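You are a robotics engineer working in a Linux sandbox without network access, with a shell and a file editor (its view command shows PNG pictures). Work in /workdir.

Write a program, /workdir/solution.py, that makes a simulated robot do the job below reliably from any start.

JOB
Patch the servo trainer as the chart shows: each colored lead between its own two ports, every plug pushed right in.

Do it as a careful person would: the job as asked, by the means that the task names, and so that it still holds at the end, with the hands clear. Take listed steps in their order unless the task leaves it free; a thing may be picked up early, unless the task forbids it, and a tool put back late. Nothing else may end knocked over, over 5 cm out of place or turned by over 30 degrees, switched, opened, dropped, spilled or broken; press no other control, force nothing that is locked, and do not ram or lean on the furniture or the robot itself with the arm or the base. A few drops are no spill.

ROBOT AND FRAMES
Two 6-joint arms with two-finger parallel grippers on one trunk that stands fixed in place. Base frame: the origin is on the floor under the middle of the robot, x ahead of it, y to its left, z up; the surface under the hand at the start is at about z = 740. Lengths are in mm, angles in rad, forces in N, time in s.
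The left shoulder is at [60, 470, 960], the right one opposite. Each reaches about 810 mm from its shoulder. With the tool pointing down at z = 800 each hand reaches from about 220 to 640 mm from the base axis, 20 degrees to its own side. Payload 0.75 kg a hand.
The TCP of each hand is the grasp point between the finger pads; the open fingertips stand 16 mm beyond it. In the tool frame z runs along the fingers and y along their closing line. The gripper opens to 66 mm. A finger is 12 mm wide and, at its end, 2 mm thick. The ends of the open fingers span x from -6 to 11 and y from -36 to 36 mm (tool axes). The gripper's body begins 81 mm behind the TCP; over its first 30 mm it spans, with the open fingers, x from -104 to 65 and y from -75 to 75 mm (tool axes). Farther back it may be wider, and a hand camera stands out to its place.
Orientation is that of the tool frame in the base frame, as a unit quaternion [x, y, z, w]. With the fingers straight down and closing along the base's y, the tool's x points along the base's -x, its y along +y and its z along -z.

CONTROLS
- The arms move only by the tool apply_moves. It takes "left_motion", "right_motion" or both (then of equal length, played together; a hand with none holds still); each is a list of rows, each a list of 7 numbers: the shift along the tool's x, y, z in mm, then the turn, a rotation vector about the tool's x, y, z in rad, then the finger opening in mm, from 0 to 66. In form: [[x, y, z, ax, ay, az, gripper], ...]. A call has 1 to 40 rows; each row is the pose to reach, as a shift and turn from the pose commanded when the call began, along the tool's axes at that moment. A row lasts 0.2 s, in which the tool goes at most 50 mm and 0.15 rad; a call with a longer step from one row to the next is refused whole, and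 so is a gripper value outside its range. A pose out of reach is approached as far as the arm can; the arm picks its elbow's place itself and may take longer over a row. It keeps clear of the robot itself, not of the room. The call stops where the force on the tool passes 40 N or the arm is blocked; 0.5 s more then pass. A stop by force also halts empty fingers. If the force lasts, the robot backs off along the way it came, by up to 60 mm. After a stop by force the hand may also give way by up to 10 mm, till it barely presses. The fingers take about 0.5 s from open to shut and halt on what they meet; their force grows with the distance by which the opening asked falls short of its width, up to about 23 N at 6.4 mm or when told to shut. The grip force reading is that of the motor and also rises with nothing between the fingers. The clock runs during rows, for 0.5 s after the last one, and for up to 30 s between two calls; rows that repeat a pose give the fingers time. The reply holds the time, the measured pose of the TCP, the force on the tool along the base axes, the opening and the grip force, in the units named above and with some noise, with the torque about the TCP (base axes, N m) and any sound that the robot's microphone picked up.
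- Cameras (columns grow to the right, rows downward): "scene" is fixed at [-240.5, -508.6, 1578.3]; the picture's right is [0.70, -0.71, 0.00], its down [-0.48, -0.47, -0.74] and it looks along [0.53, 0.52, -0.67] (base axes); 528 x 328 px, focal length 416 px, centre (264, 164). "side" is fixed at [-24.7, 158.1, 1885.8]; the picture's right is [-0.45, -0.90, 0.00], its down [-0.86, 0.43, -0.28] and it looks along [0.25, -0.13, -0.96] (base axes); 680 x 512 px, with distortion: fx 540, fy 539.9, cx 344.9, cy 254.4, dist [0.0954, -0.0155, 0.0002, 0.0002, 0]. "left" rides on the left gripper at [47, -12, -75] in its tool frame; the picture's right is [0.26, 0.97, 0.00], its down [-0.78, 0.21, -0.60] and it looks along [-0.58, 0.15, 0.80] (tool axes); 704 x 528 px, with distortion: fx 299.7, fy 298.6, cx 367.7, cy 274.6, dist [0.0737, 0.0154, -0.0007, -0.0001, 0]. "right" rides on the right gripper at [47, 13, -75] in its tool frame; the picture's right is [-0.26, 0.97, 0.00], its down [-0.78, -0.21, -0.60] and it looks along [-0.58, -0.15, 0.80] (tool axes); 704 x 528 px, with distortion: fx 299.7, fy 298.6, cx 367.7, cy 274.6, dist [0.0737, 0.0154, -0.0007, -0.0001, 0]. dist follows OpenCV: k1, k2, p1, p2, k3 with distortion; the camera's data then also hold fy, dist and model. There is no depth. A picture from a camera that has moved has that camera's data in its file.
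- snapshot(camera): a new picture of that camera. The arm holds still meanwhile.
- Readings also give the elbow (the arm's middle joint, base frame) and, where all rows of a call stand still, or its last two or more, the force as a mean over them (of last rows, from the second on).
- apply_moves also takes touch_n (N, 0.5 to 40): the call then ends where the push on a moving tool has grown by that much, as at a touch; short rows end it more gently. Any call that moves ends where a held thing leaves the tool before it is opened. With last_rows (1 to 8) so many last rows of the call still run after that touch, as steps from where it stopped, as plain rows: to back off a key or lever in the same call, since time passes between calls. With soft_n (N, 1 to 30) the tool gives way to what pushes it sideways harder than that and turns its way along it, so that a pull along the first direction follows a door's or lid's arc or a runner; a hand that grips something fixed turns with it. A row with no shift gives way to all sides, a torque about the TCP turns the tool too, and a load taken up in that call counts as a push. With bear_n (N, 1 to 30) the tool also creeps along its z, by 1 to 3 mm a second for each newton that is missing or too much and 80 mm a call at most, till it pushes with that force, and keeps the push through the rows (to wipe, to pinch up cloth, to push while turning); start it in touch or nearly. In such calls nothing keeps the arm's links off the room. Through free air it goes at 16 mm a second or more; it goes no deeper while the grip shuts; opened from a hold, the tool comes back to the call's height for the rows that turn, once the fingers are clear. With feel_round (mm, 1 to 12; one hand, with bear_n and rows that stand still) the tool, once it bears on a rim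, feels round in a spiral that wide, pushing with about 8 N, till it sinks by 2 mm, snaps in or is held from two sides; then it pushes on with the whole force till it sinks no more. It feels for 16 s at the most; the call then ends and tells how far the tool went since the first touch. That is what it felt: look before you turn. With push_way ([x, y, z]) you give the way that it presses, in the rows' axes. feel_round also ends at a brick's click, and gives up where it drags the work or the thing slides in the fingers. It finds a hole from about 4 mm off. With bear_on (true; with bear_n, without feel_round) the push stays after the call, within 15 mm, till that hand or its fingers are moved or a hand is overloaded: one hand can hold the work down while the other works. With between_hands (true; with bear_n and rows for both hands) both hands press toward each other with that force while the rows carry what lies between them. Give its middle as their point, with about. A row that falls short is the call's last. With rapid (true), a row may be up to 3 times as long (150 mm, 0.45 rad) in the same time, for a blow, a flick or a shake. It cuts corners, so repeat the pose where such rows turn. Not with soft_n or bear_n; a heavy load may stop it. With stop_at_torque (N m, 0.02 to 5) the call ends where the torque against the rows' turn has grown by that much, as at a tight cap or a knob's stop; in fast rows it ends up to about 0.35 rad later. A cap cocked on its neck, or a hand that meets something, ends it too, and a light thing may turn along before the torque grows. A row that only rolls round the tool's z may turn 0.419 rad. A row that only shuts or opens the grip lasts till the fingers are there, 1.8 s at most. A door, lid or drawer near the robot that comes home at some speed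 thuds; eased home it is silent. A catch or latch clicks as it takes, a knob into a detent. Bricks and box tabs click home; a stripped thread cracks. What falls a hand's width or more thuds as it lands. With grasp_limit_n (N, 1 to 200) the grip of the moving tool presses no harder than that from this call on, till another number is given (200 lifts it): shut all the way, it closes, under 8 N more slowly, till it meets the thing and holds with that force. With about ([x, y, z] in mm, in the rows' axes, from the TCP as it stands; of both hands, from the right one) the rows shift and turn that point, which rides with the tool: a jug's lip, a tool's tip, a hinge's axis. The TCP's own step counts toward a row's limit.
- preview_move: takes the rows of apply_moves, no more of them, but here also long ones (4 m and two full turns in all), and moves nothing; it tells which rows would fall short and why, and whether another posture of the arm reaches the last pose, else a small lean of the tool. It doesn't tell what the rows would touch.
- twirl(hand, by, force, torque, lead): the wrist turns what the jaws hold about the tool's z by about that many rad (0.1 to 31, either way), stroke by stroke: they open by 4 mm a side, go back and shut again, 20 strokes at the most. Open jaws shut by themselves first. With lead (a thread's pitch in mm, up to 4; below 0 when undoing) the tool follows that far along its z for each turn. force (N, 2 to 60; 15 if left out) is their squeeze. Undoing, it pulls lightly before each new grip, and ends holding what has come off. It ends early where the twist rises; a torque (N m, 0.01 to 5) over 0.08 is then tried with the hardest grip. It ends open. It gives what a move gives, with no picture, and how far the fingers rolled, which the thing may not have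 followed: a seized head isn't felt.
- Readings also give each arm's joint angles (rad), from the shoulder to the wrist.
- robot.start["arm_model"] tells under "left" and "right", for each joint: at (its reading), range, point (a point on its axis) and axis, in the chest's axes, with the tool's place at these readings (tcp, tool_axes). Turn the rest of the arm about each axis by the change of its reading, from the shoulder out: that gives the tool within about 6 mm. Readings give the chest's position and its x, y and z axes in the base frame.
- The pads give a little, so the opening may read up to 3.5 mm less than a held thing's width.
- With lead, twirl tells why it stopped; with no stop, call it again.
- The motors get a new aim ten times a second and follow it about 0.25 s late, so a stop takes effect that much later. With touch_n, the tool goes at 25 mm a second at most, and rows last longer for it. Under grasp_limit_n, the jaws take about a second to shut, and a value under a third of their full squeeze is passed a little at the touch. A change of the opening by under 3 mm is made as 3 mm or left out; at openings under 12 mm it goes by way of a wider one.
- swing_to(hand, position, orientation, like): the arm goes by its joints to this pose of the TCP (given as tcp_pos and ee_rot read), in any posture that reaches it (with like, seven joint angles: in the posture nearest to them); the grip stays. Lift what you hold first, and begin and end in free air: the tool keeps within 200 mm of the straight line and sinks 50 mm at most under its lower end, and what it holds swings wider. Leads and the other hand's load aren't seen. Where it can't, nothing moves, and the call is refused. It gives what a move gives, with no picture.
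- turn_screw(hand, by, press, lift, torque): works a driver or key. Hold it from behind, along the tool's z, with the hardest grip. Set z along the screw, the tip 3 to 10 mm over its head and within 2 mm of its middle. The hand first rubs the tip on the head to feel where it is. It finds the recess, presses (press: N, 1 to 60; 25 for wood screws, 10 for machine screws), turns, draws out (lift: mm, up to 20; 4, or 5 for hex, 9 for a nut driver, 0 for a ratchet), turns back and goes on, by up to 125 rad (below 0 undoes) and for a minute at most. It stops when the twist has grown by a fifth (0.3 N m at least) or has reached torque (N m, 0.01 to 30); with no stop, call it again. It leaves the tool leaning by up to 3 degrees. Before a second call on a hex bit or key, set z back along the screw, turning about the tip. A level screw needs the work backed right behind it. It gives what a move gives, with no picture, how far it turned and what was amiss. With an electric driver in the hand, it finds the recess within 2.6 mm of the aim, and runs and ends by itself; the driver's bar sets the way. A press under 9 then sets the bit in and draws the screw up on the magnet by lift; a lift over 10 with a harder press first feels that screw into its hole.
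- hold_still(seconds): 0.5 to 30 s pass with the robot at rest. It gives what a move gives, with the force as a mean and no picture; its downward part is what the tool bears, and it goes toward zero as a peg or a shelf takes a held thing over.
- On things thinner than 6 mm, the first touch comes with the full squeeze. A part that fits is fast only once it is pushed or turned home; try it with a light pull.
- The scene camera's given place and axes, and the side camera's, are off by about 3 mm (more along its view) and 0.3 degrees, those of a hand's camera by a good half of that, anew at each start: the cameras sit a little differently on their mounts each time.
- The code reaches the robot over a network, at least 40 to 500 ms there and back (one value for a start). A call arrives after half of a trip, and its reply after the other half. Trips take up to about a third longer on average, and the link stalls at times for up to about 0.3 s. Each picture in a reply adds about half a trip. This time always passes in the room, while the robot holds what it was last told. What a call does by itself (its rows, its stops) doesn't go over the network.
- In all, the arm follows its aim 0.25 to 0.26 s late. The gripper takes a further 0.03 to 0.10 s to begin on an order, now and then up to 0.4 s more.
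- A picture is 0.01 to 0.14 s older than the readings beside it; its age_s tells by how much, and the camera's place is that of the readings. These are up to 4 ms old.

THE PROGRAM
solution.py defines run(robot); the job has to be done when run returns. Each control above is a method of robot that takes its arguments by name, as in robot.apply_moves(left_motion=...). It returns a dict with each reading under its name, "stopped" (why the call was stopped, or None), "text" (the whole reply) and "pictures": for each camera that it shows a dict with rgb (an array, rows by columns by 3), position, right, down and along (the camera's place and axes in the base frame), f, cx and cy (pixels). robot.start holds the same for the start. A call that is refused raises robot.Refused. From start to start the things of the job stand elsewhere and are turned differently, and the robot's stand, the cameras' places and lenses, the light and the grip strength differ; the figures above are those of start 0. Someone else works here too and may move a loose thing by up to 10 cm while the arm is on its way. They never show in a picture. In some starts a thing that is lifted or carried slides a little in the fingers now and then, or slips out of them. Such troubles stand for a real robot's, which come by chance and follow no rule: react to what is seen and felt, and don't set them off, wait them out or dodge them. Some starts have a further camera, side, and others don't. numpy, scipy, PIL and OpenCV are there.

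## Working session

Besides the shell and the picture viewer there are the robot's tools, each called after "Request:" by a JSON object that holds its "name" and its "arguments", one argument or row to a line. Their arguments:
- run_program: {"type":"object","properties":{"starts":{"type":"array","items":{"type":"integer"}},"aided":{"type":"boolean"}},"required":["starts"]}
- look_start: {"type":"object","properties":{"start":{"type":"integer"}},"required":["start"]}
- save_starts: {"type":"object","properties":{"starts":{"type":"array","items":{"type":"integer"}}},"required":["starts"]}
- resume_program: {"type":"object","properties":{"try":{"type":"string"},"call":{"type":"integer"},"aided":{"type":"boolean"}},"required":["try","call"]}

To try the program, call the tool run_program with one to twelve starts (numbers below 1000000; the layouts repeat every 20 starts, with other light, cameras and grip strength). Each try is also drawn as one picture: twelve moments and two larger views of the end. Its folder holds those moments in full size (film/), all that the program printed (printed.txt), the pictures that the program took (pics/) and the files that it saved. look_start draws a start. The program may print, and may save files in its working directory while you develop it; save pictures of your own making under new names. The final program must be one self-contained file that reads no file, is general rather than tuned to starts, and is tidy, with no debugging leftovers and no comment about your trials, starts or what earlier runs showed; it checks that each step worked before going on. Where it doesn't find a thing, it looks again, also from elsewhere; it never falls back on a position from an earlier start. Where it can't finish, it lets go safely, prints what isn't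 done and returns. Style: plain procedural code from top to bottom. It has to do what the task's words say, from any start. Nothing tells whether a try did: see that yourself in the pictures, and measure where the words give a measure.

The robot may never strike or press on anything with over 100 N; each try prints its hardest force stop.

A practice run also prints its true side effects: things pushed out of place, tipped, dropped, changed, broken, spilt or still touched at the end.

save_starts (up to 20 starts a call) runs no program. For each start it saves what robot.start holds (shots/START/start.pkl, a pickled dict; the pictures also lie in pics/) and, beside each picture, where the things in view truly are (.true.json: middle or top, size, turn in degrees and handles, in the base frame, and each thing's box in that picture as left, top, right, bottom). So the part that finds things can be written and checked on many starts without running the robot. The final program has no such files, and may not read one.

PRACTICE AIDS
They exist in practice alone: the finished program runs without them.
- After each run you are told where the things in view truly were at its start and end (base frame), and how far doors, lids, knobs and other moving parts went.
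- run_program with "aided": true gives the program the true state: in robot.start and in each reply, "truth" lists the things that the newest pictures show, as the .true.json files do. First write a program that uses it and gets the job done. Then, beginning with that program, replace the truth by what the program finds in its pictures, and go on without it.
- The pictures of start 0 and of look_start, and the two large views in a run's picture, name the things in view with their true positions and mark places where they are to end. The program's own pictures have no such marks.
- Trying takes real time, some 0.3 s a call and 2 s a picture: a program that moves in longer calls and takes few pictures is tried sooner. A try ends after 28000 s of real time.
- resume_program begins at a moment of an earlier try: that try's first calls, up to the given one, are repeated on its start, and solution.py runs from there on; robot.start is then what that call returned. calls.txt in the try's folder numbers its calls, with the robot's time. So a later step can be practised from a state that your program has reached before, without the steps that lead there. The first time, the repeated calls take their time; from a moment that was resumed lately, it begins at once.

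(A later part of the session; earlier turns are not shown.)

```bash
cd /workdir; awk -F'[][ ]' '$2>=161 && $2<=275' runs/014_start24/log.txt | cut -c1-260; echo;  awk -F'[][ ]' '$2>=576 && $2<=645' runs/014_start24/log.txt | cut -c1-260; echo; awk -F'[][ ]' '$2>=762 && $2<=955' runs/014_start24/log.txt | cut -c1-300; cat sh.py zs.py off.py
```

```text
[161 v33] search done; missing set()
[161 v33] JOB blue (-201,-25,7.0,82) -> 6 right (-3, 25, 0, 0) 4.4 True False -107.0
[165 v34] hover (-205,-22,6.8,82) h37 s0.77 e19 r4 p9 t5 ((-3, 15, 0, 0), np.float64(7.6)) True
[170 v34] grip [1.7 0.8 0.6] 13.0 [-1.9 -5.6  2.8]
[174 v35] grip check h21 s0.88 e17 r7 p12 t5 55 [ 1.3 -0.   1.1] [-1.3 -1.4  0.6] tip [1.3 0.4 2.2]
[177 v36] grip check h21 s0.91 e16 r7 p13 t3 53 [-0.2  0.   0.3] [-0.4 -0.7  0.3] tip [-0.2  0.2  0.8]
[177 v36] socket 51 0.51 [ 1.9 -1.3  0.6]
[187 v36] feed [[-3.8, 0.4, -0.8]] [-3.8, -1.0, 1.9, 2.5, 6.1, 9.2, 12.7, 17.1] [[17.1, 1.5, 0.1]] [-15.  -12.8   2.5]
[189 v37]    other h19 s0.86 e13 r4 p6 t4 42 41
[189 v37] grip check h22 s0.96 e16 r7 p3 t0 41 [-0.  -0.   0.1] [ 0.6 -0.8 -0.4] tip [-0.  -0.4  0.8]
[189 v37] tip [16.8  0.7  0.6]
[197 v38] socket 345 0.92 [ 2.2  0.3 -0.6]
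[197 v38] seated blue 16.5 h40 s0.82 e21 r6 p4 t0
[207 v38] push False 0:12.9/-8/0 5:15.7/1/3 5:16.5/18/2 10:16.8/26/2 15:16.9/33/2 [-2.1  1.9]
[212 v39] socket 353 0.94 [ 2.   0.6 -0.5]
[212 v39] seated blue 18.2 h42 s0.88 e23 r8 p4 t0
[225 v39] push True 0:14.1/-7/-0 5:16.1/6/2 5:16.4/16/1 10:17.9/8/1 10:18.2/24/1 15:18.6/22/1 20:21.1/23/2 20:28.3/25/2 [0.2 1.9]
[233 v40] search done; missing set()
[233 v40] JOB blue (-222,-180,6.9,-125) -> 7 right (-3, 25, 10, 0) 4.7 True False -107.0
[235 v41] hover (-225,-181,6.8,-126) h42 s0.88 e19 r5 p12 t5 ((-3, 25, 10, 0), np.float64(5.9)) True
[240 v41] grip [-0.8  0.3  0.6] 13.4 [ -5.5 -10.9   3.5]
[245 v42] grip check h19 s0.79 e15 r6 p12 t5 51 [-0.5 -0.  -0.1] [-2.5  0.   0.2] tip [-0.5  0.1 -0.1]
[248 v43] grip check h23 s0.92 e18 r9 p11 t4 56 [-0.1  0.1  0.2] [-2.  -0.4  0.1] tip [-0.1  0.2  0.5]
[248 v43] socket 21 0.38 [0. 0. 0.]
[258 v43] feed [[-3.9, -0.2, 1.1]] [-3.9, -0.7, 3.0, 5.9, 9.1, 12.9, 13.1, 13.6] [[13.6, 1.2, -0.6]] [-7.7  1.2 -4.9]
[260 v44] grip check h24 s0.92 e18 r8 p5 t0 47 [-0.1 -0.   0.3] [ 1.2 -1.5 -0.6] tip [-0.1 -0.5  1.5]
[260 v44] tip [13.3  0.1  0.6]
[266 v45] socket 284 0.86 [ 2.4 -1.2  0.5]
[266 v45] seated blue 30.0 h0 s0.00 e0 r0 p8 t2
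[268 v46] socket 308 0.85 [ 2.5 -0.8  0.2]
[268 v46] seated blue 30.0 h0 s0.00 e0 r0 p10 t3
[270 v47] socket 337 0.91 [ 2.  -0.6  0.2]
[270 v47] seated blue 30.0 h0 s0.00 e0 r0 p6 t0
[272 v48] search done; missing set()
[272 v48] JOB orange (-28,-346,7.0,-90) -> 11 right (-3, 25, 0, 180) 10.0 False False -107.0
[274 v49] hover (-34,-347,6.8,-91) h37 s0.88 e15 r8 p9 t0 ((-3, 15, 10, 0), np.float64(3.2)) False

[576 v88] search done; missing set()
[576 v88] JOB blue (-83,-95,7.0,21) -> 7 right (-3, 25, 0, 0) 4.8 True False -107.0
[580 v89] hover (-78,-86,7.3,31) h34 s0.74 e15 r1 p0 t0 ((-9, 25, 0, 0), np.float64(5.1)) True
[585 v89] grip [1.6 0.1 1.6] 13.4 [-5.9 -7.9  4.4]
[589 v90]    other h19 s0.58 e11 r1 p10 t4 44 22
[589 v90] grip check h19 s0.58 e11 r1 p10 t4 44 [-3.2 -0.5 -0.3] [-1.4 -9.6 -0.4] tip [-3.9 -0.7  7.5]
[592 v91]    other h14 s0.45 e6 r0 p16 t5 41 43
[592 v91] grip check h16 s0.52 e7 r1 p15 t5 43 [-0.4  0.  -0.1] [-0.7  0.   0.2] tip [-0.4  0.2 -0.1]
[592 v91] socket 19 0.46 [0. 0. 0.]
[603 v91] feed [[-2.1, -0.6, 1.0]] [-2.1, 0.2, 2.5, 5.2, 7.7, 13.9, 15.8, 17.0, 17.5] [[17.5, 0.3, -2.0]] [-15.9  -9.7   4.1]
[605 v92]    other h14 s0.41 e6 r5 p11 t5 36 24
[605 v92] grip check h14 s0.41 e6 r5 p11 t5 36 [-3.5 -0.2  0.8] [ 0.8 -1.5  0. ] tip [-3.5 -0.2  2.1]
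[605 v92] tip [13.7 -0.6 -0.5]
[611 v93] socket 273 0.82 [ 2.6 -1.   0.2]
[611 v93] seated blue 30.0 h0 s0.00 e0 r0 p7 t1
[613 v94] socket 296 0.82 [ 2.4 -0.7  0.1]
[613 v94] seated blue 30.0 h0 s0.00 e0 r0 p10 t4
[615 v95] socket 328 0.89 [ 2.2 -0.6  0.4]
[615 v95] seated blue 30.0 h0 s0.00 e0 r0 p7 t0
[621 v98] search done; missing set()
[621 v98] JOB blue (-52,-88,7.0,21) -> 7 right (4, 25, 0, 0) 3.1 True False -107.0
[623 v99] hover (-52,-87,7.1,23) h33 s0.70 e13 r0 p12 t1 ((-3, 25, 0, 0), np.float64(5.5)) True
[628 v99] grip [ 0.3 -0.4  0.3] 13.0 [-5.9 -6.6  3.8]
[632 v100]    other h22 s0.69 e17 r6 p3 t0 42 20
[632 v100] grip check h22 s0.69 e17 r6 p3 t0 42 [-0.6 -0.  -0.9] [  0.  -28.9  -0.2] tip [-6.4 -0.1 21.8]
[632 v100] lay down at (-135,-160,8.0,0)
[641 v101] search done; missing set()
[641 v101] JOB black (-135,-3,7.0,83) -> 8 right (4, 25, 0, 0) 4.1 True False -107.0
[643 v102] not seen from hover
[645 v103] search done; missing set()
[645 v103] JOB black (-135,-2,7.0,82) -> 8 right (4, 25, -10, 0) 3.6 True False -107.0

[762 v121] search done; missing set()
[762 v121] JOB yellow (-241,-4,7.0,-133) -> 4 left (-3, 25, 0, 0) 0.0 True False -107.0
[766 v122] hover (-246,-2,6.7,-133) h42 s0.88 e19 r7 p7 t5 ((4, 25, 0, 0), np.float32(1.8)) True
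[771 v122] grip [ 0.7 -0.9 -0.1] 13.0 [ 3.4 -2.   7.8]
[775 v123] grip check h19 s0.86 e13 r6 p11 t5 48 [1.4 0.1 1.1] [-0.6 -1.1 -0.1] tip [1.4 0.  2. ]
[778 v124] grip check h22 s1.00 e16 r6 p11 t3 52 [-0.1 -0.   0.3] [-0.2 -1.  -0.2] tip [-0.1 -0.2  1.1]
[778 v124] socket 51 0.77 [ 0.9  0.2 -0.4]
[789 v124] feed [[-3.0, 0.0, 0.9]] [-3.0, 0.1, 1.9, 3.7, 6.3, 8.9, 11.5, 15.7, 17.9] [[17.9, -0.4, 1.0]] [-17.5   9.2   2.7]
[791 v125]    other h22 s1.00 e16 r6 p1 t0 39 40
[791 v125] grip check h22 s1.00 e16 r6 p2 t0 40 [-0.1  0.   0.2] [ 0.1 -0.7  0.2] tip [-0.1  0.2  0.8]
[791 v125] tip [17.8  0.1  1.1]
[797 v126] socket 330 0.82 [2.3 1.  0.1]
[797 v126] seated yellow 19.0 h44 s0.92 e22 r7 p6 t3
[813 v126] STOP stopped in row 2 (left hand): the force on the tool passed its limit at 40 N (the readings are from after the stop); the commanded pose is now the measured one []
[813 v126] push False 0:13.8/9/-0 5:15.7/9/1 5:15.8/13/1 10:15.8/16/2 15:18.1/25/0 15:18.4/22/1 20:20.6/25/2 20:23.1/25/1 20:25.0/30/1 20:25.8/32/1 23:25.2/2/0 [-1.7  0.1]
[819 v127] socket 323 0.8 [ 1.8  0.9 -0.6]
[819 v127] seated yellow 27.1 h42 s0.88 e23 r9 p3 t0
[827 v128] socket 324 0.8 [ 1.5  0.6 -0.5]
[827 v128] seated yellow 27.3 h40 s0.85 e21 r8 p7 t3
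[840 v128] push False 0:23.8/7/0 0:24.7/9/-1 5:25.0/17/-1 10:25.1/16/-1 15:25.5/17/-1 20:25.6/28/-0 23:25.7/28/-0 26:25.7/36/-0 [-1.  -0.2]
[845 v129] socket 306 0.82 [ 1.4  0.5 -0.6]
[845 v129] seated yellow 27.5 h43 s0.90 e22 r7 p4 t0
[859 v129] STOP stopped in row 2 (left hand): the force on the tool passed its limit at 40 N (the readings are from after the stop); the commanded pose is now the measured one []
[859 v129] push False 0:20.7/2/0 5:23.6/4/3 5:24.7/15/2 5:24.8/15/1 10:25.0/24/1 15:26.5/29/2 15:26.5/30/2 20:26.6/35/1 23:26.1/4/1 [-1.6  1.3]
[865 v130] socket 337 0.79 [ 1.7 -0.1 -0.6]
[865 v130] seated yellow 27.6 h45 s0.94 e22 r7 p7 t0
[878 v130] push False 0:24.3/7/-1 0:24.7/9/-1 5:25.0/12/-1 10:25.2/3/-1 15:25.4/12/-1 20:25.8/14/-1 23:25.8/20/-1 26:25.7/36/-1 [ 0.1 -0.5]
[883 v131] socket 275 0.81 [ 1.7  1.  -0.5]
[883 v131] seated yellow 28.0 h39 s0.80 e23 r8 p8 t3
[895 v131] push True 0:24.1/1/1 0:25.1/5/2 0:25.7/12/1 5:25.4/15/2 10:25.6/4/1 15:26.5/13/2 20:28.9/31/2 [-1.3  1.7]
[900 v132] search done; missing set()
[900 v132] JOB blue (-135,-146,6.9,-60) -> 7 right (-3, 15, 0, 0) 4.7 True False -107.0
[904 v133] not seen from hover
[908 v135] search done; missing set()
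[908 v135] JOB blue (-130,-154,7.0,-60) -> 7 right (-9, 15, 0, 0) 6.0 True False -107.0
[910 v136] not seen from hover
[912 v137] search done; missing set()
[912 v137] JOB blue (-131,-153,7.0,-60) -> 7 right (-9, 25, 10, 0) 5.7 True False -107.0
[914 v138] hover (-133,-154,6.8,-59) h33 s0.69 e13 r6 p8 t1 ((-3, 25, 10, 0), np.float64(7.0)) True
[919 v138] grip [-0.5 -0.   0.7] 13.4 [2.  4.3 7.1]
[923 v139]    other h20 s1.00 e12 r2 p10 t4 46 33
[923 v139] grip check h20 s1.00 e12 r2 p10 t4 46 [ 2.6 -0.3 -0.4] [-0.2  2.7 -0.2] tip [ 2.5 -0.5 -2.6]
[926 v140]    other h20 s1.00 e12 r2 p7 t5 44 44
[926 v140] grip check h20 s1.00 e12 r2 p7 t5 44 [-0.3 -0.2  0.1] [-0.5  0.5  0. ] tip [-0.3 -0.1 -0.3]
[926 v140] socket 28 0.55 [-4.9  1.3  3. ]
[936 v140] feed [[-2.9, 1.0, 0.4]] [-2.9, -0.5, 2.1, 4.7, 6.9, 8.5, 13.3, 19.7] [[19.7, -1.6, -3.4]] [-9.9 -9.3  4.7]
[938 v141]    other h16 s0.73 e7 r2 p4 t4 31 25
[938 v141] grip check h11 s0.58 e4 r2 p5 t5 25 [-0.7 -0.2  0.1] [ 0.9  0.3 -0.2] tip [-0.7 -0.3 -0.2]
[938 v141] tip [18.8 -2.  -4.4]
[944 v142] socket 250 0.76 [ 2.4 -1.3  0.4]
[944 v142] seated blue 30.0 h0 s0.00 e0 r0 p9 t3
[946 v143] socket 271 0.77 [ 2.4 -0.9  0. ]
[946 v143] seated blue 27.2 h5 s0.11 e5 r5 p6 t0
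[948 v144] socket 289 0.79 [ 2.  -0.6  0.2]
[948 v144] seated blue 27.1 h4 s0.09 e4 r4 p3 t0
[952 v146] search done; missing set()
[952 v146] JOB blue (-49,-111,7.0,21) -> 7 right (-9, 35, -10, 0) 20.6 True False -107.0
[952 v146] travel failed -0.12216076895284544
exec(open('off.py').read())
LOG,V=load(sys.argv[1]);ks=eval(sys.argv[2]);n=int(sys.argv[3]) if len(sys.argv)>3 else 3
ims=[]
for k in ks:
    im=u8(get(V,k)['rgb'],.7).copy();cv2.putText(im,f"{k%len(V)} {V[k]['hand'][0]} c{V[k]['call']}",(5,25),0,.8,(255,0,255),2);ims.append(im)
w=min(704,1600//n);mont(ims,n,'v/a.png',(w,w*3//4))
exec(open('off.py').read())
LOG,V=load(sys.argv[1]);ks=eval(sys.argv[2])
ims=[]
for k in ks:
    v=get(V,k);x0,y0=(320,130) if v['hand']=='left' else (300,130)
    im=cv2.resize(u8(v['rgb'],.55)[y0:y0+200,x0:x0+110],None,fx=2.5,fy=2.5,interpolation=cv2.INTER_CUBIC);cv2.putText(im,f"{k%len(V)} c{v['call']}",(5,25),0,.8,(255,0,255),2);ims.append(im)
mont(ims,min(len(ims),6),'v/a.png')
import pickle,time,glob,json,sys
exec(''.join(open(f).read() for f in sorted(glob.glob('src/[a-k]_*.py'))))
from lib0 import mont
np.set_printoptions(suppress=True,linewidth=200,precision=1)
def say(*a):print(*a)
def load(run):
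    LOG,V,S0=pickle.load(open(glob.glob(f'runs/{run}*/log.pkl')[0],'rb'))
    S.clear();S.update(S0)
    for v in V:
        if 'jpg' in v:continue
        v['rgb']=v['rgb'].astype(np.float32);v['gray']=cv2.GaussianBlur(v['rgb'].mean(2),(0,0),.7)
    return LOG,V
def repose(v):
    v['pose']=true_pose(v['hand'],v['q'])@S[v['hand']]['mount'];return v
def u8(a,g=1): return np.clip(255*(np.maximum(np.nan_to_num(a),0)/255.)**g,0,255).astype(np.uint8)
def save(name,im): cv2.imwrite('v/'+name+'.png',np.ascontiguousarray(im[:,:,::-1]))
def plane(v,T,xr,yr,s,g=1,grid=10):
    X,Y=np.meshgrid(np.arange(*xr,s),np.arange(*yr,s));im=u8(sample(v['rgb'],project(v,carry(T,np.stack([X,Y,X*0],-1))),0.),g).copy()
    if grid:
        for x in range(int(np.ceil(xr[0]/grid))*grid,int(xr[1]),grid):
            c=int(round((x-xr[0])/s));im[::4,c]=(255,0,255) if x else (255,0,0);cv2.putText(im,str(x),(c+1,9),0,.33,(0,0,255),1)
        for y in range(int(np.ceil(yr[0]/grid))*grid,int(yr[1]),grid):
            c=int(round((y-yr[0])/s));im[c,::4]=(255,0,255) if y else (255,0,0);cv2.putText(im,str(y),(0,c-1),0,.33,(0,0,255),1)
    return im

def get(V,k):
    v=dict(V[k])
    if 'jpg' in v:v['rgb']=cv2.imdecode(v['jpg'],1).astype(np.float32);v['gray']=cv2.GaussianBlur(v['rgb'].mean(2),(0,0),.7);S['plugged']=v['plugged']
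    return place_view(v)
def where(p):T=local(p);return f"({T[0,3]:.0f},{T[1,3]:.0f},{T[2,3]:.1f},{heading(T):.0f})"
def brief(f): return f"h{f['hits']} s{f['share']:.2f} e{f['ends']} r{f['rear']} p{f['pin']} t{f['tip']}"
```

```bash
cd /workdir; python3 sh.py 014_start21 '[30,31,32,33,34,35]' 3
```

```text
(no output)
```

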